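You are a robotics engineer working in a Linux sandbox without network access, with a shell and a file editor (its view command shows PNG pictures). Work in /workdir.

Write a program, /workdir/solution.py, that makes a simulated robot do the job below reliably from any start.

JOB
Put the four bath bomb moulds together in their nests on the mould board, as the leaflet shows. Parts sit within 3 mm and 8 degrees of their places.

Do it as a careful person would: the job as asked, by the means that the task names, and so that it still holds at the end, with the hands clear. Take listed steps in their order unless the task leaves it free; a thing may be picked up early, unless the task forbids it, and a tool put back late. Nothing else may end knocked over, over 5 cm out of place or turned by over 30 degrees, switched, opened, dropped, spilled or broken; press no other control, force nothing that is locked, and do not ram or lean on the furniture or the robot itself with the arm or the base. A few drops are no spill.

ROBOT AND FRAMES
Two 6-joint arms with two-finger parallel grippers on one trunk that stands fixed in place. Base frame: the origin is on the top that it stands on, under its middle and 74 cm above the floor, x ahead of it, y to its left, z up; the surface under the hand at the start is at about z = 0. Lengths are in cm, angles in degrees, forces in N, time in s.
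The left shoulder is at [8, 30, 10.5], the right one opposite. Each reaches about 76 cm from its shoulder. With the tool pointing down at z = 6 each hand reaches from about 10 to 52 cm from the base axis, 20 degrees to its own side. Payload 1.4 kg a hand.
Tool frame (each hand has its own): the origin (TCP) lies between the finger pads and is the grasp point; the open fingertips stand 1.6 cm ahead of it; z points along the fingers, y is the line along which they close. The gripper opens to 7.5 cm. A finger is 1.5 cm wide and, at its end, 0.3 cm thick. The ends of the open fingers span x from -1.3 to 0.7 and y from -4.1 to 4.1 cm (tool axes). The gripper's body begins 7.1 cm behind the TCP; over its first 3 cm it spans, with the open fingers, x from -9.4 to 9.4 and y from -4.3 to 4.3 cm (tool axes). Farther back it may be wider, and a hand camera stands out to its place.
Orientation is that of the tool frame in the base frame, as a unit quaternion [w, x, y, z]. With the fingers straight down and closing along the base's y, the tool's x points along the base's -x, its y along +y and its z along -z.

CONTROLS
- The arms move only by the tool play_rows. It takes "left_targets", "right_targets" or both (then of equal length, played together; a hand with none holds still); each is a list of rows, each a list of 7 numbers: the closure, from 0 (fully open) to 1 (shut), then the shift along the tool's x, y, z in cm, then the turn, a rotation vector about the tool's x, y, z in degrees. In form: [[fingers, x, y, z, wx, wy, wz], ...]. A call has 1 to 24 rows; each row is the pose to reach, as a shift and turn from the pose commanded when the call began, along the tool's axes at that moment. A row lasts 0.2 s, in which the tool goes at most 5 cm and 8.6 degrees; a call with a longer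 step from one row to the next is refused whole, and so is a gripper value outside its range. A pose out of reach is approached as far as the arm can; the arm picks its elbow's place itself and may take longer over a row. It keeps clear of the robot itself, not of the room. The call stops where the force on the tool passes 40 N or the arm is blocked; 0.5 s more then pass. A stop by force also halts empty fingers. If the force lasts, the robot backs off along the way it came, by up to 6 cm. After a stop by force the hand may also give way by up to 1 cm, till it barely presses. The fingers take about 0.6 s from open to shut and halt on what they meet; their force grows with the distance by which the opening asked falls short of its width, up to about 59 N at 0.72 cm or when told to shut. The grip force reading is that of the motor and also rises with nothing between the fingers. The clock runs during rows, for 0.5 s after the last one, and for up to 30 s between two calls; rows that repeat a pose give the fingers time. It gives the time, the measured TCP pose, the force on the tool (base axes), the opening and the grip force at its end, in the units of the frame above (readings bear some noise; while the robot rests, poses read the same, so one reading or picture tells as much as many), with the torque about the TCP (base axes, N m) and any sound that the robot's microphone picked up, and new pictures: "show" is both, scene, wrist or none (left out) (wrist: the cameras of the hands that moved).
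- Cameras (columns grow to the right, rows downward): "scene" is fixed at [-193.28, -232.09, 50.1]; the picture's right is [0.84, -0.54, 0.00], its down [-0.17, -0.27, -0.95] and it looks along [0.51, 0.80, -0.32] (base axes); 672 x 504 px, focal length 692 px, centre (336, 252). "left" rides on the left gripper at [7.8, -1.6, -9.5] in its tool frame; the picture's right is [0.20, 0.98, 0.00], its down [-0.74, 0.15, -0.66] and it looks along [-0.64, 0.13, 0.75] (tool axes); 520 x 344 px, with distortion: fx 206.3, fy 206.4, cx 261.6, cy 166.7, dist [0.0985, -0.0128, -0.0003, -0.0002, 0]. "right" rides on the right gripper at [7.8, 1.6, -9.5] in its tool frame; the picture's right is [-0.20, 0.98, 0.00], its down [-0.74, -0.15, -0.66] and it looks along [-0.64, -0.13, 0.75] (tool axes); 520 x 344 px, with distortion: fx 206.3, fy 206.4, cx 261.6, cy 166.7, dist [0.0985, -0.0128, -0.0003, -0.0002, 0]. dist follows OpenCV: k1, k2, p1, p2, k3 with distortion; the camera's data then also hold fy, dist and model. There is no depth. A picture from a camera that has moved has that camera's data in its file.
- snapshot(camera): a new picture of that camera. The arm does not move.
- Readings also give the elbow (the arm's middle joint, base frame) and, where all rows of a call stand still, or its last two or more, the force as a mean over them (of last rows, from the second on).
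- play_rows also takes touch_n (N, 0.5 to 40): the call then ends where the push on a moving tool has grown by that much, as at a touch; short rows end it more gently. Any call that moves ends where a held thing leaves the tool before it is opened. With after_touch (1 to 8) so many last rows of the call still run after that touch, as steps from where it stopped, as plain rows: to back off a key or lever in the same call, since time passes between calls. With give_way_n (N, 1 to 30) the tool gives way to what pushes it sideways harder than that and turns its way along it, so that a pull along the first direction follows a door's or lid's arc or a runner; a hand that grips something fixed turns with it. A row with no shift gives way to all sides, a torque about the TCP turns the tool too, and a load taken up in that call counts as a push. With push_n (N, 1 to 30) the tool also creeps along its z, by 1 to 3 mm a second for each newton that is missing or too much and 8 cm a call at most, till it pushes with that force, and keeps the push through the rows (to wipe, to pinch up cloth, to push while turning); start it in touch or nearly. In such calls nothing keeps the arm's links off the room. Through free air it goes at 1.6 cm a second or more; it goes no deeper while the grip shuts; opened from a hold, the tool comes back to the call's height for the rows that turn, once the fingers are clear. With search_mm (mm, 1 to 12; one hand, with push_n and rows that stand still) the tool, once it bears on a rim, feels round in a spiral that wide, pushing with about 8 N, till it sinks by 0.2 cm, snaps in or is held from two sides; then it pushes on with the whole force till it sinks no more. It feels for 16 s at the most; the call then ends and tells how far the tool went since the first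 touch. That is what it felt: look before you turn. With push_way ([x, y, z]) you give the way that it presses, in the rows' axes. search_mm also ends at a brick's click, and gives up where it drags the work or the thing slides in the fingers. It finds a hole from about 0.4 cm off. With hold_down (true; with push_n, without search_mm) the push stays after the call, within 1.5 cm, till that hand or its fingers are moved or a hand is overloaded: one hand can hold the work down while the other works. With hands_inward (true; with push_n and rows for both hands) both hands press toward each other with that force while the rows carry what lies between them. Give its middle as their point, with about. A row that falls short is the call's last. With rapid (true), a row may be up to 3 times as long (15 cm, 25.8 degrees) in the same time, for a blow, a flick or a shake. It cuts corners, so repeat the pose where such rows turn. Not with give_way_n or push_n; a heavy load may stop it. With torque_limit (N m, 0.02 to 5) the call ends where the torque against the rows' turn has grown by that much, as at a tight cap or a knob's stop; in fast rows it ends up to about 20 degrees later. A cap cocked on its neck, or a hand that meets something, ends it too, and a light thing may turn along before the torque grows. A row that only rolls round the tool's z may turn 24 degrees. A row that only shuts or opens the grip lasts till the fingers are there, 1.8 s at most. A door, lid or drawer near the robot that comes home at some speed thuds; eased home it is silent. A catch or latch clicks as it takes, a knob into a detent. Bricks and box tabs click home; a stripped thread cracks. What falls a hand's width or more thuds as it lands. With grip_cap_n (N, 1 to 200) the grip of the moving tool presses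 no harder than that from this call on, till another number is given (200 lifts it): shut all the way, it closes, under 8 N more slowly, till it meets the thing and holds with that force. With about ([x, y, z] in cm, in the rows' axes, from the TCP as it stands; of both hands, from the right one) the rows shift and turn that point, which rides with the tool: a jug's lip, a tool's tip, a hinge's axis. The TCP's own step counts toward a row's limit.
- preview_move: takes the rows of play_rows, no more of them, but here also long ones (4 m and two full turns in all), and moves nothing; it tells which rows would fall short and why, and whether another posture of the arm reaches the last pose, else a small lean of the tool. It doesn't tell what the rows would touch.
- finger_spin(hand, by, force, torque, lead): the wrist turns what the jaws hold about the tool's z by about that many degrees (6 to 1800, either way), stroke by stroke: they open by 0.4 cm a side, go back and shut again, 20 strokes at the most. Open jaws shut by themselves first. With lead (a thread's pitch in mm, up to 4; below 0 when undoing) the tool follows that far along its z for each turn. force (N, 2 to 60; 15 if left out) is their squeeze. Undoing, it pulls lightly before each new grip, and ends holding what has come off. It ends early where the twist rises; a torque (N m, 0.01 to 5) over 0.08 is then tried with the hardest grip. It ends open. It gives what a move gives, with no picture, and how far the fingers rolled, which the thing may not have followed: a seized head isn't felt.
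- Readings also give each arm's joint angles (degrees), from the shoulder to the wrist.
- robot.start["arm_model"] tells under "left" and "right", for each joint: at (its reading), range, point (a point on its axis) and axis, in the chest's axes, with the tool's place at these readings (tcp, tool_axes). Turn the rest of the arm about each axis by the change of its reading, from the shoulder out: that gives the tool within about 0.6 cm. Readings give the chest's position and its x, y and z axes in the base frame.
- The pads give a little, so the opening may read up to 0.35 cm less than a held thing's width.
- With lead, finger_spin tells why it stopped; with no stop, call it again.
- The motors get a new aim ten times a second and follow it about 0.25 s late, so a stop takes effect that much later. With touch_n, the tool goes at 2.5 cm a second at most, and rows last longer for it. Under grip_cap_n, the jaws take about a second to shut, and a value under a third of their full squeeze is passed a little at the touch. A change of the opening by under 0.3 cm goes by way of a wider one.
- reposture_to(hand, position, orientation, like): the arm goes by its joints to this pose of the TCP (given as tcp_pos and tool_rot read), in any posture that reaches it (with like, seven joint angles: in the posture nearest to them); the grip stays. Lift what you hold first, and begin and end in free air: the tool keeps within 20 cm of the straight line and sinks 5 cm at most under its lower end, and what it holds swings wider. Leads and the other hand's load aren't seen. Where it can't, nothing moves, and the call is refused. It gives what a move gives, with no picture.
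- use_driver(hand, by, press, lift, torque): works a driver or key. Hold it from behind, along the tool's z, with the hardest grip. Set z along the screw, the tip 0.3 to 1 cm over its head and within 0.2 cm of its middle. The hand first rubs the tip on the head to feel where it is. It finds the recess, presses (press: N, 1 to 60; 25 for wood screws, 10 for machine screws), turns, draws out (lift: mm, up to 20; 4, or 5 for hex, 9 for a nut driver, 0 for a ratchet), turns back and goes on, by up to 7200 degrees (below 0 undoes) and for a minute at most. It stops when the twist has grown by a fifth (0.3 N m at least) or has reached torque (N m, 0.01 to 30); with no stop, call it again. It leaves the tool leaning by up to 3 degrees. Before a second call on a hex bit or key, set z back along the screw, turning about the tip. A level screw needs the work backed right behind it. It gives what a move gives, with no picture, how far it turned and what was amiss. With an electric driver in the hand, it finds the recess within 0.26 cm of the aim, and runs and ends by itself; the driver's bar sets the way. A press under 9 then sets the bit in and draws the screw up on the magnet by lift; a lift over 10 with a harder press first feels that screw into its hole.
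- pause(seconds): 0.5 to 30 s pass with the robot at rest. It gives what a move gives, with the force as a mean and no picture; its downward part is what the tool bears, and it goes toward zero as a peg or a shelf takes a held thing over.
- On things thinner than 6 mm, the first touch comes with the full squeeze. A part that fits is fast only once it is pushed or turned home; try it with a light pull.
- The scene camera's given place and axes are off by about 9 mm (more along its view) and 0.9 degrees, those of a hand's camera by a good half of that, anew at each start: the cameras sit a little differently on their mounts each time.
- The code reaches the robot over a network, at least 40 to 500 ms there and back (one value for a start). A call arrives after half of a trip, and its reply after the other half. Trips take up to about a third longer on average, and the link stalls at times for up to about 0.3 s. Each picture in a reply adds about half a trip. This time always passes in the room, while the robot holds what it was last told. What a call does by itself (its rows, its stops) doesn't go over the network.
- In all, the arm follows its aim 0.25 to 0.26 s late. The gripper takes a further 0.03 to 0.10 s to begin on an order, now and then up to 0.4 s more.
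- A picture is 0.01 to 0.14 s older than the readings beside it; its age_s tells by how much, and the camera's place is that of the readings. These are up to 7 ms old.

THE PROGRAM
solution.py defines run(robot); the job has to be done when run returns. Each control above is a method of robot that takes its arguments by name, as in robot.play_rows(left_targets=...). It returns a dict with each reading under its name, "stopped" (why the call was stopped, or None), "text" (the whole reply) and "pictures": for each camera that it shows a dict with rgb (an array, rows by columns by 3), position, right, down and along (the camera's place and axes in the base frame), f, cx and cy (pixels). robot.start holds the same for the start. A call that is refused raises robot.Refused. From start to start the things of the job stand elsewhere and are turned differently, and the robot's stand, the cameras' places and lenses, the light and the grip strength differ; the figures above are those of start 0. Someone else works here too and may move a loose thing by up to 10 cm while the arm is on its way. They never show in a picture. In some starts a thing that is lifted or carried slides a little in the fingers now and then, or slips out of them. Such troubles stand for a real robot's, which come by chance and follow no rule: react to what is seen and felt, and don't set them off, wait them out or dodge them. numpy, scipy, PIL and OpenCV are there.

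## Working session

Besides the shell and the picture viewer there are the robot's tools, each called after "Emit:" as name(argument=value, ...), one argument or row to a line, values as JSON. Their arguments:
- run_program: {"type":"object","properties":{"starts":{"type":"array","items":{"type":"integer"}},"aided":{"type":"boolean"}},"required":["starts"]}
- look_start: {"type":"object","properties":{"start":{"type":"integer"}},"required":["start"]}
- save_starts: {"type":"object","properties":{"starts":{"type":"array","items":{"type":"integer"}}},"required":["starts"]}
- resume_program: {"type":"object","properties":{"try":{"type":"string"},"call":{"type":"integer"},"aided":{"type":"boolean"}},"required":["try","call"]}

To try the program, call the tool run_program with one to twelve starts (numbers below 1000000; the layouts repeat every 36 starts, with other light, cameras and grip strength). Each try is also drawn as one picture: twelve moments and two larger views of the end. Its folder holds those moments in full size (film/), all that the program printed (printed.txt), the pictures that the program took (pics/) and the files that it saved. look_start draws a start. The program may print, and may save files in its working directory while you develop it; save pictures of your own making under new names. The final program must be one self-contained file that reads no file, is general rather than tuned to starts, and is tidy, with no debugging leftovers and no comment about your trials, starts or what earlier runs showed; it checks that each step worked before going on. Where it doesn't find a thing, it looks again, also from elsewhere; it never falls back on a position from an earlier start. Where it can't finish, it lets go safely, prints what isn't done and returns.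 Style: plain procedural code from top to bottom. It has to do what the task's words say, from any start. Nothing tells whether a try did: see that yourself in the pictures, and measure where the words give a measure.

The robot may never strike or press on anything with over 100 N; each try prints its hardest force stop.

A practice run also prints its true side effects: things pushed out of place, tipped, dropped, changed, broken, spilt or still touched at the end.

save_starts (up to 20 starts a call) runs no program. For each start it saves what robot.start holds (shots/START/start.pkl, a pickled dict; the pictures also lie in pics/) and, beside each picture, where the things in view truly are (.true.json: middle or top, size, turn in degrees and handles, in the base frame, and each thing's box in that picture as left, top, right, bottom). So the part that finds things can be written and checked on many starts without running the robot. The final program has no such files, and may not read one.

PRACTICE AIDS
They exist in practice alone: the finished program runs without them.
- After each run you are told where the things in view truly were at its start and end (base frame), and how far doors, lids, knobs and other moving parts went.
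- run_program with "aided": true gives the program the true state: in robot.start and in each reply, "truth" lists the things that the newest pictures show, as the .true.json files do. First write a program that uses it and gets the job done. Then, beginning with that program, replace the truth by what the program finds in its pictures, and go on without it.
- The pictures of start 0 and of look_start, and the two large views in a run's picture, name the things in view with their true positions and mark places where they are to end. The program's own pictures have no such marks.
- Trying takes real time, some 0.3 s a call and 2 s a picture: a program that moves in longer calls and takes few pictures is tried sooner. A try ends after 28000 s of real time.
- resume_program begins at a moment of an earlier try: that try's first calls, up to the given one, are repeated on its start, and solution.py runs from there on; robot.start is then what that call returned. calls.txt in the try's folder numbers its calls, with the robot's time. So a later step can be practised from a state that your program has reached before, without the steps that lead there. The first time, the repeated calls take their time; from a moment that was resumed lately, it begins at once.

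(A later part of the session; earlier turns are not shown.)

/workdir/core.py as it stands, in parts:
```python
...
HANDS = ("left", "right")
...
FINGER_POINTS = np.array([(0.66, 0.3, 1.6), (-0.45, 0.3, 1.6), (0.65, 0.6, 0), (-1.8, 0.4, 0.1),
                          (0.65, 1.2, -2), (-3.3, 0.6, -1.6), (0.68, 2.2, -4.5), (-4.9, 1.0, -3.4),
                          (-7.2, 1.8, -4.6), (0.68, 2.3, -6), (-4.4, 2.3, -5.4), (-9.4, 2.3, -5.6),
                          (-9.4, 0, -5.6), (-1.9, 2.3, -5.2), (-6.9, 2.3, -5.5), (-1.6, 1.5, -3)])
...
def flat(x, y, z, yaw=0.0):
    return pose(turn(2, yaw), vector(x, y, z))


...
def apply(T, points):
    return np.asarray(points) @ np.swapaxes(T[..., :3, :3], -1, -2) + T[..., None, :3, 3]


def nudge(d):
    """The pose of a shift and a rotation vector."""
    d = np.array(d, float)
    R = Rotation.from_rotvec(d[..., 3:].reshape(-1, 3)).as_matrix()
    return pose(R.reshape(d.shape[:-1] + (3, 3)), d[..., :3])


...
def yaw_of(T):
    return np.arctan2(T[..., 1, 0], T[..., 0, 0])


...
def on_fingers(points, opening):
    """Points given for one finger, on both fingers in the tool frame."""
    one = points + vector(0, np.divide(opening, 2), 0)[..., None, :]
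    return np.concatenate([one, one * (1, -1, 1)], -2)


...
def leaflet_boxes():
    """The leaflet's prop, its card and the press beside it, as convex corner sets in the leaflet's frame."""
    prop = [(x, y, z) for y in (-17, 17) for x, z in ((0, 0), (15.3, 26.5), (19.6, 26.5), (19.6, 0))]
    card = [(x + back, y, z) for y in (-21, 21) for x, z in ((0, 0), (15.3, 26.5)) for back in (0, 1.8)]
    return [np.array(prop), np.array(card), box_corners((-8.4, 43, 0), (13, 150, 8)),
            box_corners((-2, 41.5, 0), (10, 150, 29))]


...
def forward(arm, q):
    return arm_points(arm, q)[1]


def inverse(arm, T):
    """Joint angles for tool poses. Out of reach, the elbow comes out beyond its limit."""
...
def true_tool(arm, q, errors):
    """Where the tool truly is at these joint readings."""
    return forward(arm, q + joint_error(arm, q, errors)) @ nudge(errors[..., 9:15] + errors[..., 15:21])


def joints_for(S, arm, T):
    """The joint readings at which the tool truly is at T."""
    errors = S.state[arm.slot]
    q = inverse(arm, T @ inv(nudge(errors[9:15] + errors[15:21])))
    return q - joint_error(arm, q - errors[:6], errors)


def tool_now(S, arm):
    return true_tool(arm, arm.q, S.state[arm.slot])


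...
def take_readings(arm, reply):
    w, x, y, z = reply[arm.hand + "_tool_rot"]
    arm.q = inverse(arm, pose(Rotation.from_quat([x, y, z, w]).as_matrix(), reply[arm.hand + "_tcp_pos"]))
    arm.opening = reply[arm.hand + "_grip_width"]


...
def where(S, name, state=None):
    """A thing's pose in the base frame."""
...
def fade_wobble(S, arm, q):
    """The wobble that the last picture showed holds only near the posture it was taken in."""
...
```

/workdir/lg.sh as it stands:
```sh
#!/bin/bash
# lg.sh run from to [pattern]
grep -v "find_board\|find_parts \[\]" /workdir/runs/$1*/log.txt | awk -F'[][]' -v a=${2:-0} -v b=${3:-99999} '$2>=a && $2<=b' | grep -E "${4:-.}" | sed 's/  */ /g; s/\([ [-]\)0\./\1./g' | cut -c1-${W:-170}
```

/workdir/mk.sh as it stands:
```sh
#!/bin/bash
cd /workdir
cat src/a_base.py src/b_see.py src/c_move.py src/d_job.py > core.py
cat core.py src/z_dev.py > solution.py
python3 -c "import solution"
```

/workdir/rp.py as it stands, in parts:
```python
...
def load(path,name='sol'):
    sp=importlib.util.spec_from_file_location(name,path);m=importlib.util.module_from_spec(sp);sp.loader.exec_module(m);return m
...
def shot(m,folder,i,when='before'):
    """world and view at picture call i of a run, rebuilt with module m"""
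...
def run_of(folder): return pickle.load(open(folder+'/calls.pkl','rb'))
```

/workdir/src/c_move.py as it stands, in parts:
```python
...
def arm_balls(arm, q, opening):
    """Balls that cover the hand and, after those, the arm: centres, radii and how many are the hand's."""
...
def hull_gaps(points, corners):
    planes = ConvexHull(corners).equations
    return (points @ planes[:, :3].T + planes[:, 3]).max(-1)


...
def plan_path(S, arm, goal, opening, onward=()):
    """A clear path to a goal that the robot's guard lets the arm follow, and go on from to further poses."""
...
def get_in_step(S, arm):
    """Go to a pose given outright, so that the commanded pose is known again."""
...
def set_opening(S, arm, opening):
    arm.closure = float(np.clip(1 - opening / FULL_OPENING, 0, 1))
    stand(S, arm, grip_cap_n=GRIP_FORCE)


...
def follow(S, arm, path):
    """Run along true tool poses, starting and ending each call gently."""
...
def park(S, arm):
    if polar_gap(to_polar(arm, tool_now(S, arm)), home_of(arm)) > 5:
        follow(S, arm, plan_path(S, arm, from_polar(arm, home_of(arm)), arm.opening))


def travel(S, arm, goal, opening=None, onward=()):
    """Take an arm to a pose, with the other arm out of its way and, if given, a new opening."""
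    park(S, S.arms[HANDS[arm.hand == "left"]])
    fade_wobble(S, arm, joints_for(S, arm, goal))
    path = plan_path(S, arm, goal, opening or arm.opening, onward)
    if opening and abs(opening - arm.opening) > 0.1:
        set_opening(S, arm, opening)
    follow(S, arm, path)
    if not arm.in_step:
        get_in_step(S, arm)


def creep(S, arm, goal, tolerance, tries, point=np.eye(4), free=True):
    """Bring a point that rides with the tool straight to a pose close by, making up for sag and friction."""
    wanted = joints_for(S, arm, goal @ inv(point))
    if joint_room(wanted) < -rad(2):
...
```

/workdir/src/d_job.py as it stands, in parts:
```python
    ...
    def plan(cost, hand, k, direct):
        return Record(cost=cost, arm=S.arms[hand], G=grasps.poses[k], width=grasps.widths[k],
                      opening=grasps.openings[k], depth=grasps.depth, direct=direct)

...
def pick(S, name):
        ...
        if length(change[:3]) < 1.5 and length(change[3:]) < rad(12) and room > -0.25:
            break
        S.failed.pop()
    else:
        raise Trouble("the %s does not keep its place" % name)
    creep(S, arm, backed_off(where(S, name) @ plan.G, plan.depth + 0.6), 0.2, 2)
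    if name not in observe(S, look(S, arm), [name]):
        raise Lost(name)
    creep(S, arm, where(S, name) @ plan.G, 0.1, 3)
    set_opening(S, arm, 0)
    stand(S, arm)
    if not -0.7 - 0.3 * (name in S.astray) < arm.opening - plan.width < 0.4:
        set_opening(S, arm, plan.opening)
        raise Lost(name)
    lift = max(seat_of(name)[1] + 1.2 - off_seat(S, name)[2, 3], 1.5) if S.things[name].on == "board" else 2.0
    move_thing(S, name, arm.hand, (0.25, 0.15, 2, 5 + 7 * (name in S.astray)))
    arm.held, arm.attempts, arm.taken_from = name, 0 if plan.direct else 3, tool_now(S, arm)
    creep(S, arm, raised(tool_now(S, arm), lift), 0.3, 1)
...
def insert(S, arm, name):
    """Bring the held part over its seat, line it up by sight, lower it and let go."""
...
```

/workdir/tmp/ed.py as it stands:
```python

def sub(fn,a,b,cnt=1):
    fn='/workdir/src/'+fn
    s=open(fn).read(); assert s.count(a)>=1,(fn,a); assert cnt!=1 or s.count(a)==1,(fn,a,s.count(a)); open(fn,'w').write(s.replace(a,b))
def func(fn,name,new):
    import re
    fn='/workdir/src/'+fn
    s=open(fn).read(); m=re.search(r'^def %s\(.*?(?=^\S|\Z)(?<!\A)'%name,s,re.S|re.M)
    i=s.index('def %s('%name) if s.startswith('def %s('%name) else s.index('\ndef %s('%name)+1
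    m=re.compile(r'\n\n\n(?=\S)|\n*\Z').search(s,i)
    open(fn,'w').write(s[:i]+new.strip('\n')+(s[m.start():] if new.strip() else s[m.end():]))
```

```bash
cd /workdir && W=220 ./lg.sh 018_start37 60 125
```

```text
[60] obs err [.01 .04 .04 .01] rel [ .01 -.15 1.74 .22 .01] s0 board 213/97 stab 70/92
[63] carry h .75 miss [ .02 .12 -.05] F [-.4, .7, -.3] 
[64] obs err [.02 .11 .05 .17] rel [-.18 .02 .75 .41 .17] s2 board 212/97 stab 70/97
[66] carry h .75 miss [-.03 .05 -.05] F [.5, -.6, -.5] 
[67] obs err [ .03 .04 .05 -.1 ] rel [-.07 -.05 .75 .37 -.1 ] s0 board 213/97 stab 70/95
[68] carry h .06 miss [-. -.03 .11] F [-.2, 2.6, 2.6] push
[69] obs err [-.04 .07 .09 .12] rel [-.04 -.02 .09 .4 .12] s2 board 217/97 stab 69/92
[73] obs err [.02 .07 .07 .54] rel [-.08 -.02 .07 .68 .54] s0 board 219/97 stab 76/94
[73] SEATED star base rel [-.08 -.02 .07 .68 .54]
[77] PLAN heart base right cost 7.02 slack 0 polar [ 28.6 53.15 2.41 -40.19 21.04 .01] theta 21 direct False
[78] find_parts [('heab', array([53.19, -4.13, .09]), 'err [-.41 -.13 .09 -.66]')] s0 heab 79/92 | s0 heab 79/92
[80] obs err [-.41 -.14 .09 -.63] s0 heab 79/88
[84] MOVED heart mould base [53.6, -4.0, .7] 120.0 -> [55.2, -3.8, .7] 160.0 0
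[86] TROUBLE Lost('heart base') 3 ['put_in_place', 'advance', 'pick']
[87] SEARCH
[90] find_parts ['heab'] 
[92] PLAN heart base right cost 4.21 slack 0 polar [ 28.73 54.65 2.54 -50.21 35. -. ] theta 35 direct True
[93] find_parts [('heab', array([54.68, -3.95, .21]), 'err [-.52 -.15 .21 -1.4 ]')] s0 heab 77/90 | s0 heab 77/89
[95] obs err [-.53 -.11 .21 -1.38] s1 heab 76/94
[100] load heart base w 4.12 s0 heab 64/96 | s0 heab 64/98
[101] MOVED mould leaflet [53.1, -31.0, 13.3] -91.0 -> [53.0, -31.8, 13.3] -90.0 0
[103] obs err [ .18 -.09 .11 .58] rel [ .33 .34 4.81 .52 -.42] s5 board 195/96 heab 64/89
[104] carry h 1.75 miss [.01 .05 .05] F [.0, -.2, -.2] 
[105] obs err [ .09 -.02 .13 .7 ] rel [-.06 -. 1.73 .19 -.3 ] s1 board 172/97 stab 30/96 heab 63/84
[106] carry h .79 miss [-.03 .03 -.01] F [-1.2, .6, -.7] 
[107] obs err [ .12 -.04 .1 .93] rel [-.02 -.02 .8 .44 -.07] s5 board 179/96 stab 41/95 heab 63/88
[108] carry h .10 miss [.03 .02 .15] F [-.4, -.1, 1.9] push
[109] obs err [ .15 -.03 .09 .42] rel [-.09 -.01 .09 .37 .42] s5 board 185/94 stab 48/93 heab 62/75
[113] obs err [ .07 .02 .11 -.47] rel [-.17 .04 .11 .55 -.47] s1 board 167/97 stab 25/96 heab 61/90
[113] SEATED heart base rel [-.17 .04 .11 .55 -.47]
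[115] PLAN star sleeve right cost .44 slack 0 polar [ 60.45 45.86 4.07 -12.45 20.98 .08] theta 21 direct True
[116] find_parts [('stas', array([29.05, 10.43, .18]), 'err [-.41 .06 .18 -.05]')] s2 stas 124/89 | s5 stas 124/89
[118] obs err [-.42 .05 .19 -.04] s1 stas 120/95
[123] load star sleeve w 5.44 s0 stas 106/88 | s0 stas 104/88
[125] obs err [-.09 .08 -.01 .38] rel [-.2 .19 5.39 .1 .38] s5 board 146/100 stab 65/90 stas 104/85 | s1 board 146/100 stab 65/90 stas 104/85
```

```bash
cd /workdir && export OMP_NUM_THREADS=1; cat rp.py | head -50; sed -n 74,102p runs/018_start37/calls.txt | cut -c1-150; python3 - <<'E'
import pickle,numpy as np
D=pickle.load(open('runs/018_start37/calls.pkl','rb'))
for i in range(74,102):
    n,k,r=D['calls'][i]
    if isinstance(r,str) or 'right_tcp_pos' not in r: continue
    print(i+1,list(k)[0][:5],r['right_tcp_pos'],r['right_contact_force'],r['right_grip_width'],[(t['name'][:14],t['centre'],t.get('yaw')) for t in r.get('truth') or [] if 'leaflet' in t['name'] or 'heart mould base' in t['name']], list(r['pictures']))
E
```

```text
# replay a recorded run offline; keeps snapshots of the world at every picture
import pickle,sys,copy,importlib.util,cv2,numpy as np,os,io
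def load(path,name='sol'):
    sp=importlib.util.spec_from_file_location(name,path);m=importlib.util.module_from_spec(sp);sp.loader.exec_module(m);return m
class End(BaseException): pass
class Fake:
    class Refused(Exception): pass
    def __init__(s,D,stop): s.D=D;s.start=D['start'];s.i=0;s.stop=stop
    def __getattr__(s,name):
        def call(**k):
            if s.i>=min(len(s.D['calls']),s.stop): raise End
            n,kk,r=s.D['calls'][s.i]
            if n!=name or set(k)!=set(kk):
                print('diverged at',s.i+1)
                if 'show' in k:
                    while 'show' not in s.D['calls'][s.i][1]: s.i+=1
                else: s.i-=1
            n,kk,r=s.D['calls'][s.i];s.i+=1
            if isinstance(r,str): raise s.Refused(r)
            r=dict(r);r['pictures']={c:dict(p,rgb=cv2.imdecode(p['rgb'],1)) for c,p in r['pictures'].items()}
            return r
        return call
def snap(S):
    T=copy.copy(S);T.robot=None;T.arms={h:copy.copy(a) for h,a in S.arms.items()};T.things=dict(S.things);T.state=S.state.copy();T.cov=S.cov.copy();T.done=list(S.done);T.views=list(S.views);T.failed=list(S.failed);return T
def replay(folder,stop=10**9,src=None,keep=None):
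    m=load(src or folder+'/solution.py');D=pickle.load(open(folder+'/calls.pkl','rb'));F=Fake(D,stop);shots={};cur=[]
    m.DEV.log=io.StringIO();look=m.look;play=m.play
    def close():
        if cur: cur.pop().after=snap(m.DEV.S)
    def pl(*a,**k):
        close();return play(*a,**k)
    def lk(S,arm):
        v=look(S,arm)
        if keep is None or F.i in keep:
            r=m.Record(before=snap(S),view=copy.copy(v),truth=dict(m.DEV.truth),fresh=set(m.DEV.fresh));r.view.arm=r.before.arms[arm.hand];shots[F.i]=r;cur.append(r)
        return v
    m.look=lk;m.play=pl
    try: m._run(m.Proxy(F))
    except End: pass
    except Exception as e: print('ended',repr(e))
    close();return m,shots
def overlay(m,S,view,names=None,sc=4,box=None,about=None,marks=True):
    im=cv2.resize(view.rgb,None,fx=sc,fy=sc,interpolation=cv2.INTER_CUBIC);view=copy.copy(view);view.arm=S.arms[view.arm.hand]
    for n in names or S.things:
        if n not in S.things or not marks: continue
        e=m.visible_edges(S,view,n,S.state);o=e.outline
        for u,b in zip(m.pixels(view.arm.lens,m.apply(m.in_camera(S,view,n),e.points)),o):
            cv2.circle(im,tuple(int(round(x)) for x in (u+.5)*sc-.5),1,(0,255,0) if b else (0,128,255),-1)
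    if box:
        c=m.pixels(view.arm.lens,m.apply(m.in_camera(S,view,about),[(0,0,1.5)]))[0]*sc
74 155.8 s preview_move
75 156.7 s play_rows
76 160.5 s play_rows
77 164.3 s play_rows
78 165.1 s play_rows
79 167.8 s play_rows
80 168.6 s play_rows
81 170.2 s play_rows
82 171.1 s play_rows
83 172.1 s play_rows
84 174.2 s play_rows
85 175.0 s play_rows
86 176.2 s play_rows
87 178.2 s play_rows
88 179.7 s play_rows
89 183.7 s play_rows
90 184.5 s play_rows
91 187.9 s play_rows
92 191.5 s play_rows
93 192.2 s play_rows
94 194.9 s play_rows
95 195.7 s play_rows
96 197.4 s play_rows
97 199.0 s play_rows
98 199.7 s play_rows
99 201.3 s play_rows
100 202.1 s play_rows
101 209.7 s play_rows
102 213.8 s play_rows
75 right [31.39, -33.05, 7.01] [0.8, -0.4, -0.1] 5.35 [('heart mould ba', [53.6, -4.0, 0.7], 120.0), ('mould leaflet', [53.1, -31.0, 13.3], -91.0)] []
76 right [38.88, -19.56, 10.67] [-0.4, 0.1, -0.9] 5.35 [('heart mould ba', [53.6, -4.0, 0.7], 120.0), ('mould leaflet', [53.1, -31.0, 13.3], -91.0)] []
77 right [52.41, -3.88, 6.17] [-3.8, -1.1, -1.1] 5.35 [('heart mould ba', [53.6, -4.0, 0.7], 120.0)] []
78 right [52.4, -3.86, 6.21] [-1.4, -0.2, -0.3] 5.35 [('heart mould ba', [53.6, -4.0, 0.7], 120.0), ('mould leaflet', [53.1, -31.0, 13.3], -91.0)] ['right']
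79 right [52.72, -4.18, 4.01] [-1.0, -0.6, -0.2] 5.35 [('heart mould ba', [53.6, -4.0, 0.7], 120.0), ('mould leaflet', [53.1, -31.0, 13.3], -91.0)] []
80 right [52.72, -4.18, 4.02] [-1.0, -0.1, 0.0] 5.35 [('heart mould ba', [53.6, -4.0, 0.7], 120.0), ('mould leaflet', [53.1, -31.0, 13.3], -91.0)] ['right']
81 right [53.01, -3.99, 2.56] [-4.2, -2.4, -0.8] 5.35 [('heart mould ba', [53.6, -4.0, 0.7], 120.0), ('mould leaflet', [53.1, -31.0, 13.3], -91.0)] []
82 right [53.01, -4.1, 2.4] [1.3, 1.4, -0.1] 5.35 [('heart mould ba', [53.6, -4.0, 0.7], 120.0)] []
83 right [53.11, -4.04, 3.01] [0.2, 0.2, -0.5] 5.35 [('heart mould ba', [53.6, -4.0, 0.7], 120.0), ('mould leaflet', [53.1, -31.0, 13.3], -91.0)] []
84 right [53.23, -4.03, 3.52] [0.0, 0.6, -0.2] 0.04 [('heart mould ba', [55.2, -3.8, 0.7], 160.0), ('mould leaflet', [53.1, -31.0, 13.3], -91.0)] []
85 right [53.23, -4.03, 3.51] [0.3, -0.4, 1.4] 0.04 [('heart mould ba', [55.2, -3.8, 0.7], 160.0), ('mould leaflet', [53.1, -31.0, 13.3], -91.0)] []
86 right [53.1, -4.14, 3.08] [-0.6, -0.5, 0.5] 5.42 [('heart mould ba', [55.2, -3.8, 0.7], 160.0), ('mould leaflet', [53.1, -31.0, 13.3], -91.0)] []
87 right [52.47, -4.12, 6.44] [-0.5, -1.1, -0.6] 5.42 [('heart mould ba', [55.2, -3.8, 0.7], 160.0), ('mould leaflet', [53.1, -31.0, 13.3], -91.0)] []
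88 right [52.55, -4.02, 6.31] [1.6, 1.6, 0.3] 7.5 [('heart mould ba', [55.2, -3.8, 0.7], 160.0)] []
89 right [39.95, -1.06, 18.36] [-0.9, -1.4, -1.3] 7.5 [('heart mould ba', [55.2, -3.8, 0.7], 160.0)] []
90 right [39.95, -1.06, 18.37] [-1.3, -1.3, -0.7] 7.5 [('heart mould ba', [55.2, -3.8, 0.7], 160.0)] ['right']
91 right [40.04, -1.03, 18.13] [0.6, 0.2, 0.0] 6.6 [('heart mould ba', [55.2, -3.8, 0.7], 160.0)] []
92 right [52.96, -2.54, 6.38] [-0.3, -1.0, 0.3] 6.6 [('heart mould ba', [55.2, -3.8, 0.7], 160.0)] []
93 right [52.96, -2.54, 6.39] [-1.0, -1.1, 0.4] 6.6 [('heart mould ba', [55.2, -3.8, 0.7], 160.0)] ['right']
94 right [53.88, -2.95, 4.18] [0.4, -0.6, 0.0] 6.6 [('heart mould ba', [55.2, -3.8, 0.7], 160.0)] []
95 right [53.88, -2.95, 4.18] [0.4, 0.0, -0.1] 6.6 [('heart mould ba', [55.2, -3.8, 0.7], 160.0)] ['right']
96 right [54.23, -3.01, 2.74] [-3.2, -2.6, -0.1] 6.6 [('heart mould ba', [55.2, -3.8, 0.7], 160.0)] []
97 right [54.23, -3.02, 2.65] [-0.9, -1.1, 0.2] 4.13 [('heart mould ba', [55.2, -3.8, 0.7], 159.0)] []
98 right [54.23, -3.02, 2.65] [-0.1, 0.0, -0.6] 4.12 [('heart mould ba', [55.2, -3.8, 0.7], 159.0)] []
99 right [54.14, -3.03, 4.57] [-0.8, -0.8, 0.3] 4.12 [('heart mould ba', [55.1, -3.9, 2.6], 159.0)] []
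100 right [54.14, -3.03, 4.58] [-0.8, 0.0, -1.1] 4.12 [('heart mould ba', [55.1, -3.9, 2.6], 159.0)] ['right']
101 right [39.96, -10.81, 13.67] [2.2, 1.8, 0.8] 4.1 [('heart mould ba', [41.1, -10.3, 11.9], -145.0), ('mould leaflet', [53.0, -31.8, 13.3], -90.0)] []
102 right [32.29, -25.39, 8.11] [-1.1, 0.4, 0.5] 4.09 [('heart mould ba', [32.4, -24.4, 6.6], -93.0), ('mould leaflet', [53.0, -31.8, 13.3], -90.0)] []
```

```bash
cd /workdir && export OMP_NUM_THREADS=1; python3 - <<'E'
import pickle,numpy as np
np.set_printoptions(precision=2,suppress=True,linewidth=200)
D=pickle.load(open('runs/018_start37/calls.pkl','rb'))
for i in list(range(76,87))+list(range(91,101)):
    n,k,r=D['calls'][i]
    rows=np.array(k['right_targets'])
    print(i+1,len(rows),rows[-1],'aim before',np.degrees(r['aim']['right']),'q',r['right_joint angles'],r['right_moment'])
print(D['calls'][82][2]['text'][:1200])
E
```

```text
77 16 [ 0.28 -8.9  15.96 10.36  3.36  4.71  8.06] aim before [ 19.46   2.08 107.38  44.95  -9.01 -20.23] q [30.7, 57.7, 0.0, 33.2, 70.9, 103.9, 39.8] [0.02, -0.01, 0.02]
78 1 [ 0.28  0.   -0.   -0.   -0.   -0.   -0.  ] aim before [ 30.49  58.8   31.4   72.17 -13.65 -39.93] q [30.7, 57.7, 0.0, 33.2, 71.0, 103.9, 39.8] [-0.01, 0.0, 0.03]
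79 6 [ 0.28  0.29 -0.11  1.82  0.01 -0.06  0.07] aim before [ 30.49  58.8   31.4   72.17 -13.65 -39.93] q [30.2, 57.5, 0.0, 38.4, 66.5, 103.7, 39.7] [0.01, 0.01, 0.01]
80 1 [ 0.28  0.    0.   -0.    0.    0.   -0.  ] aim before [ 30.14  58.07  36.98  67.19 -13.59 -39.65] q [30.2, 57.5, 0.0, 38.4, 66.5, 103.7, 39.7] [-0.02, 0.02, -0.02]
81 4 [ 0.28  0.47 -0.02  1.83  0.36  0.23 -0.21] aim before [ 30.14  58.07  36.98  67.19 -13.59 -39.65] q [30.3, 58.7, 0.0, 39.5, 64.3, 103.7, 39.7] [0.02, 0.02, 0.04]
82 2 [ 0.28 -0.35  0.01 -0.57 -0.57 -0.54  0.11] aim before [ 30.02  58.92  39.59  64.13 -13.69 -39.41] q [30.2, 58.0, 0.0, 41.1, 63.2, 103.8, 39.6] [-0.03, -0.01, 0.01]
83 2 [ 0.28 -0.13  0.1  -0.32 -0.31 -0.08 -0.11] aim before [ 29.92  57.96  40.04  63.82 -13.56 -39.24] q [30.0, 57.9, 0.0, 40.0, 63.9, 103.3, 39.3] [0.03, 0.0, -0.04]
84 1 [ 1.  0.  0.  0. -0. -0. -0.] aim before [ 29.95  57.89  39.4   64.26 -13.38 -39.09] q [30.1, 57.5, 0.0, 39.7, 64.0, 103.5, 39.1] [-0.02, 0.02, 0.02]
85 1 [ 1.  0.  0.  0. -0.  0. -0.] aim before [ 29.95  57.89  39.4   64.26 -13.38 -39.09] q [30.1, 57.5, 0.0, 39.7, 64.0, 103.5, 39.1] [-0.01, 0.04, -0.01]
86 1 [ 0.28  0.    0.   -0.   -0.    0.   -0.  ] aim before [ 29.95  57.89  39.4   64.26 -13.38 -39.09] q [30.1, 57.3, 0.0, 41.1, 63.2, 103.5, 39.1] [0.0, 0.02, 0.0]
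87 7 [ 0.28 -0.57  0.06 -3.33  0.04 -0.43  0.04] aim before [ 29.95  57.89  39.4   64.26 -13.38 -39.09] q [30.4, 57.1, 0.0, 33.6, 70.9, 103.6, 39.4] [0.02, 0.01, 0.04]
92 15 [  0.12  -6.45   0.38  16.57   5.87 -10.13   9.99] aim before [ 43.34  34.42  46.2   82.05 -19.78 -50.27] q [35.4, 50.1, 0.0, 49.5, 57.1, 118.1, 50.9] [0.02, -0.03, 0.03]
93 1 [ 0.12 -0.    0.    0.   -0.   -0.    0.  ] aim before [ 35.3   50.89  48.5   57.82 -28.59 -51.13] q [35.4, 50.1, 0.0, 49.5, 57.1, 118.1, 50.9] [0.02, 0.03, 0.04]
94 6 [ 0.12  0.72 -0.15  2.41  0.59 -0.11 -0.41] aim before [ 35.3   50.89  48.5   57.82 -28.59 -51.13] q [34.7, 52.0, 0.0, 51.2, 53.6, 118.6, 50.3] [0.03, -0.01, -0.01]
95 1 [ 0.12 -0.    0.    0.   -0.   -0.    0.  ] aim before [ 34.62  52.56  50.88  53.87 -28.8  -50.21] q [34.7, 52.0, 0.0, 51.2, 53.6, 118.6, 50.3] [-0.05, 0.03, -0.02]
96 5 [ 0.12  0.56  0.13  1.37 -0.38  0.39  0.02] aim before [ 34.62  52.56  50.88  53.87 -28.8  -50.21] q [34.4, 53.1, 0.0, 52.4, 51.3, 118.5, 50.1] [0.03, -0.03, 0.0]
97 1 [ 1.  0. -0.  0.  0.  0. -0.] aim before [ 34.22  53.58  52.22  51.27 -28.09 -49.78] q [34.3, 53.4, 0.0, 52.1, 51.5, 118.2, 49.6] [-0.02, 0.03, 0.03]
98 1 [ 1.  0. -0.  0.  0.  0. -0.] aim before [ 34.22  53.58  52.22  51.27 -28.09 -49.78] q [34.3, 53.4, 0.0, 52.1, 51.5, 118.2, 49.6] [-0.02, 0.01, 0.01]
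99 5 [ 1.   -1.3   0.12 -1.84  0.06 -0.12 -0.24] aim before [ 34.22  53.58  52.22  51.27 -28.09 -49.78] q [34.4, 53.5, 0.0, 47.5, 56.2, 118.2, 49.6] [-0.01, 0.02, 0.0]
100 1 [ 1.  0.  0.  0. -0.  0. -0.] aim before [ 34.34  53.94  46.46  56.7  -28.27 -49.65] q [34.4, 53.5, 0.0, 47.5, 56.2, 118.2, 49.6] [0.01, -0.04, 0.02]
101 18 [  1.     3.   -12.28 -13.79 -36.06 -13.73 -42.9 ] aim before [ 34.34  53.94  46.46  56.7  -28.27 -49.65] q [28.8, -7.2, 0.0, 120.3, 17.4, 86.9, -5.6] [0.0, 0.01, -0.05]
time: 172.1
left_tcp_pos: [18.79, 48.18, 19.41]
left_tool_rot: [0.161, -0.475, 0.861, 0.088]
left_contact_force: [-0.8, 1.0, 1.1]
left_moment: [-0.05, -0.02, 0.04]
left_grip_width: 7.5
left_grasp_force: 0.1
left_joint angles: [-54.7, -18.3, 0.0, 103.9, 73.3, 91.0, 2.9]
left_elbow: [2.41, 24.89, 35.59]
right_tcp_pos: [53.11, -4.04, 3.01]
right_tool_rot: [0.194, 0.097, 0.976, -0.005]
right_contact_force: [0.2, 0.2, -0.5]
right_moment: [0.03, 0.0, -0.04]
right_grip_width: 5.35
right_grasp_force: 0.1
right_joint angles: [30.0, 57.9, 0.0, 40.0, 63.9, 103.3, 39.3]
right_elbow: [27.09, -17.82, 24.5]
right joints allow a turn about the tool's z of: [80.0, -160.0]
chest position: [-0.01, -0.0, 10.51]
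chest axes: [[1.0, 0.0, 0.0], [0.0, 1.0, 0.0], [0.0, 0.0, 1.0]]
```

```bash
cd /workdir && sed -n 50,90p rp.py; ls runs/018_start37/pics | head -80 | tr '\n' ' '
```

```text
        c=m.pixels(view.arm.lens,m.apply(m.in_camera(S,view,about),[(0,0,1.5)]))[0]*sc
        im=cv2.getRectSubPix(im,(box,box),(float(int(c[0])),float(int(c[1]))))
    return np.ascontiguousarray(im[::-1,::-1])
def sheet(ims,cols,fn='/workdir/tmp/m.png'):
    H=max(i.shape[0] for i in ims);W=max(i.shape[1] for i in ims)
    ims=[np.pad(i,((0,H-i.shape[0]),(0,W-i.shape[1]),(0,0))) for i in ims]
    while len(ims)%cols: ims.append(ims[0]*0)
    cv2.imwrite(fn,np.vstack([np.hstack(ims[i:i+cols]) for i in range(0,len(ims),cols)])[...,::-1])

_R={}
def shot(m,folder,i,when='before'):
    """world and view at picture call i of a run, rebuilt with module m"""
    if folder not in _R:
        _R.clear();D=pickle.load(open(folder+'/calls.pkl','rb'));_R[folder]=D,m.new_world(m.Record(start=D['start']))
    D,S0=_R[folder];sh=D['shots'][i];d=sh[when];S=snap(S0)
    S.things={n:m.Record(**t) for n,t in d['things'].items()};S.state=d['state'].copy();S.cov=d['cov'].copy();S.done=list(d['done']);S.leaflet=d['leaflet']
    for h,a in S.arms.items(): vars(a).update(d['arms'][h])
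    p=D['calls'][i-1][2]['pictures'][sh['hand']];v=m.make_view(S.arms[sh['hand']],dict(p,rgb=cv2.imdecode(p['rgb'],1)));v.truth=sh['truth'];v.by=sh['by']
    return S,v
def run_of(folder): return pickle.load(open(folder+'/calls.pkl','rb'))
000_left.json 000_left.png 000_right.json 000_right.png 000_scene.json 000_scene.png 010_left.json 010_left.png 012_left.json 012_left.png 015_left.json 015_left.png 018_left.json 018_left.png 020_left.json 020_left.png 026_right.json 026_right.png 028_right.json 028_right.png 031_right.json 031_right.png 033_right.json 033_right.png 036_right.json 036_right.png 043_left.json 043_left.png 046_left.json 046_left.png 052_right.json 052_right.png 054_right.json 054_right.png 057_right.json 057_right.png 064_right.json 064_right.png 066_right.json 066_right.png 074_right.json 074_right.png 077_right.json 077_right.png 079_right.json 079_right.png 083_right.json 083_right.png 087_right.json 087_right.png 089_right.json 089_right.png 094_right.json 094_right.png 100_right.json 100_right.png 102_right.json 102_right.png 114_right.json 114_right.png 118_right.json 118_right.png 120_right.json 120_right.png 125_right.json 125_right.png 130_right.json 130_right.png 132_right.json 132_right.png 134_right.json 134_right.png 136_right.json 136_right.png 141_right.json 141_right.png 144_right.json 144_right.png 146_right.json 146_right.png 
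```

```bash
cd /workdir && export OMP_NUM_THREADS=1; grep leaflet runs/018_start37/log.txt; cat > tmp/g1.py <<'E'
import sys; sys.path.insert(0,'/workdir')
import numpy as np, core as m, rp
np.set_printoptions(precision=2,suppress=True,linewidth=200)
F='runs/018_start37'
D=rp.run_of(F)
S,v=rp.shot(m,F,100,'after'); arm=S.arms['right']
print(S.leaflet[:2,3],np.degrees(m.yaw_of(S.leaflet)))
L=m.flat(53.1,-31,0,m.rad(-1))@m.flat(-10,0,0)
for i in range(87,103):
    n,k,r=D['calls'][i-1]
    if 'right_targets' not in k or n!='play_rows': continue
    rows=np.array(k['right_targets']); A=m.forward(arm,r['aim']['right'])
    P=A@m.nudge(np.c_[rows[:,1:4],m.rad(rows[:,4:])])
    q=m.inverse(arm,P)-arm.sag; T=m.true_tool(arm,q,S.state[arm.slot]); qt=m.inverse(arm,T)
    pts,rad,_=m.arm_balls(arm,qt,r['right_grip_width'])
    out=[]
    for LL in (S.leaflet,L):
        g=np.min([m.hull_gaps(pts,m.apply(LL,c)) for c in m.leaflet_boxes()[:2]],0)-rad
        j=np.unravel_index(g.argmin(),g.shape); out.append((round(g.min(),2),int(j[0]),int(j[1]),pts[j],rad[j[1]]))
    print(i,out)
S,v=rp.shot(m,F,80,'after'); arm=S.arms['right']
print('sag',np.degrees(arm.sag))
for i in range(80,87):
    r=D['calls'][i-1][2]; m.take_readings(arm,r); T=m.tool_now(S,arm); print(i,T[:3,3],m.apply(T,m.on_fingers(m.FINGER_POINTS[:2],5.35))[:,2])
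E
python3 tmp/g1.py
```

```text
[30] leaflet True (array([ 41.99, -31.36]), np.float64(2.7))
[43] leaflet True (array([ 42.53, -30.82]), np.float64(-0.3))
[43] leaflet True (array([ 42.53, -30.82]), np.float64(-1.0))
[101] MOVED mould leaflet [53.1, -31.0, 13.3] -91.0 -> [53.0, -31.8, 13.3] -90.0 0
[ 42.53 -30.82] -1.0026761414789407
87 [(np.float64(0.27), 2, 33, array([55.77, -7.67, 14.63]), np.float64(2.1)), (np.float64(0.25), 1, 33, array([55.92, -7.69, 14.03]), np.float64(2.1))]
88 [(np.float64(-0.49), 0, 29, array([ 50.62, -10.45,  11.75]), np.float64(0.0)), (np.float64(-0.32), 0, 29, array([ 50.62, -10.45,  11.75]), np.float64(0.0))]
89 [(np.float64(-0.41), 0, 29, array([ 50.64, -10.37,  11.86]), np.float64(0.0)), (np.float64(-0.29), 0, 29, array([ 50.64, -10.37,  11.86]), np.float64(0.0))]
90 [(np.float64(10.77), 0, 12, array([46.41,  0.89, 27.02]), np.float64(0.0)), (np.float64(11.12), 0, 12, array([46.41,  0.89, 27.02]), np.float64(0.0))]
91 [(np.float64(10.69), 0, 12, array([46.33,  0.45, 27.02]), np.float64(0.0)), (np.float64(11.19), 0, 12, array([46.33,  0.45, 27.02]), np.float64(0.0))]
92 [(np.float64(0.6), 14, 30, array([52.96, -9.39, 14.28]), np.float64(0.0)), (np.float64(0.21), 13, 27, array([54.69, -9.9 , 15.9 ]), np.float64(0.0))]
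93 [(np.float64(0.6), 0, 30, array([52.96, -9.39, 14.28]), np.float64(0.0)), (np.float64(0.38), 0, 27, array([ 54.82, -10.12,  15.79]), np.float64(0.0))]
94 [(np.float64(0.56), 1, 30, array([53.17, -9.47, 13.54]), np.float64(0.0)), (np.float64(0.49), 2, 30, array([53.35, -9.54, 13.01]), np.float64(0.0))]
95 [(np.float64(1.01), 0, 26, array([51.86, -8.97, 10.45]), np.float64(0.0)), (np.float64(1.01), 0, 26, array([51.86, -8.97, 10.45]), np.float64(0.0))]
96 [(np.float64(1.06), 0, 26, array([51.9 , -8.92, 10.35]), np.float64(0.0)), (np.float64(1.03), 1, 26, array([52.03, -8.95,  9.89]), np.float64(0.0))]
97 [(np.float64(1.65), 0, 33, array([54.42, -6.27, 12.79]), np.float64(2.1)), (np.float64(1.65), 0, 33, array([54.42, -6.27, 12.79]), np.float64(2.1))]
98 [(np.float64(1.65), 0, 33, array([54.42, -6.27, 12.79]), np.float64(2.1)), (np.float64(1.65), 0, 33, array([54.42, -6.27, 12.79]), np.float64(2.1))]
99 [(np.float64(1.78), 3, 33, array([54.44, -6.14, 15.06]), np.float64(2.1)), (np.float64(1.72), 3, 30, array([54.64, -8.45, 12.74]), np.float64(0.0))]
100 [(np.float64(1.78), 0, 33, array([54.44, -6.14, 15.06]), np.float64(2.1)), (np.float64(1.72), 0, 30, array([54.64, -8.45, 12.74]), np.float64(0.0))]
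101 [(np.float64(1.87), 1, 27, array([55.45, -8.62, 14.84]), np.float64(0.0)), (np.float64(1.42), 1, 27, array([55.45, -8.62, 14.84]), np.float64(0.0))]
102 [(np.float64(6.95), 0, 17, array([ 42.14, -12.44,  12.67]), np.float64(0.0)), (np.float64(7.44), 0, 17, array([ 42.14, -12.44,  12.67]), np.float64(0.0))]
sag [-0.05  0.8  -1.55  0.97 -0.03 -0.  ]
80 [52.28 -4.69  3.71] [1.98 2.37 1.99 2.38]
81 [52.57 -4.5   2.25] [0.51 0.9  0.53 0.93]
82 [52.57 -4.61  2.09] [0.35 0.74 0.37 0.77]
83 [52.67 -4.55  2.69] [0.98 1.38 0.95 1.34]
84 [52.79 -4.54  3.2 ] [1.49 1.9  1.44 1.85]
85 [52.79 -4.54  3.19] [1.48 1.89 1.43 1.84]
86 [52.66 -4.65  2.76] [1.04 1.44 1.02 1.42]
```

```bash
cd /workdir/tmp && cat > p91.py <<'E'
from ed import *
func('c_move.py','travel','''
def travel(S, arm, goal, opening=None, onward=()):
    """Take an arm to a pose, with the other arm out of its way. The fingers narrow before, and widen after."""
    park(S, S.arms[HANDS[arm.hand == "left"]])
    fade_wobble(S, arm, joints_for(S, arm, goal))
    opening = opening or arm.opening
    path = plan_path(S, arm, goal, min(opening, arm.opening), onward)
    if opening < arm.opening - 0.1:
        set_opening(S, arm, opening)
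    follow(S, arm, path)
    if not arm.in_step:
        get_in_step(S, arm)
    if opening > arm.opening + 0.1 and not arm.held:
        set_opening(S, arm, opening)
''')
sub('d_job.py','''    creep(S, arm, where(S, name) @ plan.G, 0.1, 3)
''','''    for tolerance in (0.1, 0.1, 0.12, 0.15, 0.18):
        creep(S, arm, where(S, name) @ plan.G, tolerance, 1)
''')
E
python3 p91.py && cd .. && ./mk.sh; grep -n "travel(" core.py
```

```text
1311:def travel(S, arm, goal, opening=None, onward=()):
1410:            travel(S, S.arms[hand], poses[k], None if S.arms[hand].held else FULL_OPENING)
1442:            travel(S, arm, poses[k], FULL_OPENING)
1517:                    travel(S, arm, poses[worth.argmax()])
1739:                travel(S, plan.arm, backed_off(T, plan.depth + 2.5), plan.opening, [T])
1864:        travel(S, arm, over[np.argmax(pose_costs(S, arm, over, arm.opening, kin_of(name)) < np.inf)], None, [T])
1945:    travel(S, arm, over[np.argmax(pose_costs(S, arm, over, arm.opening) < np.inf)], None, [T])
1965:    travel(S, arm, raised(arm.taken_from, 4), None, [arm.taken_from])
```

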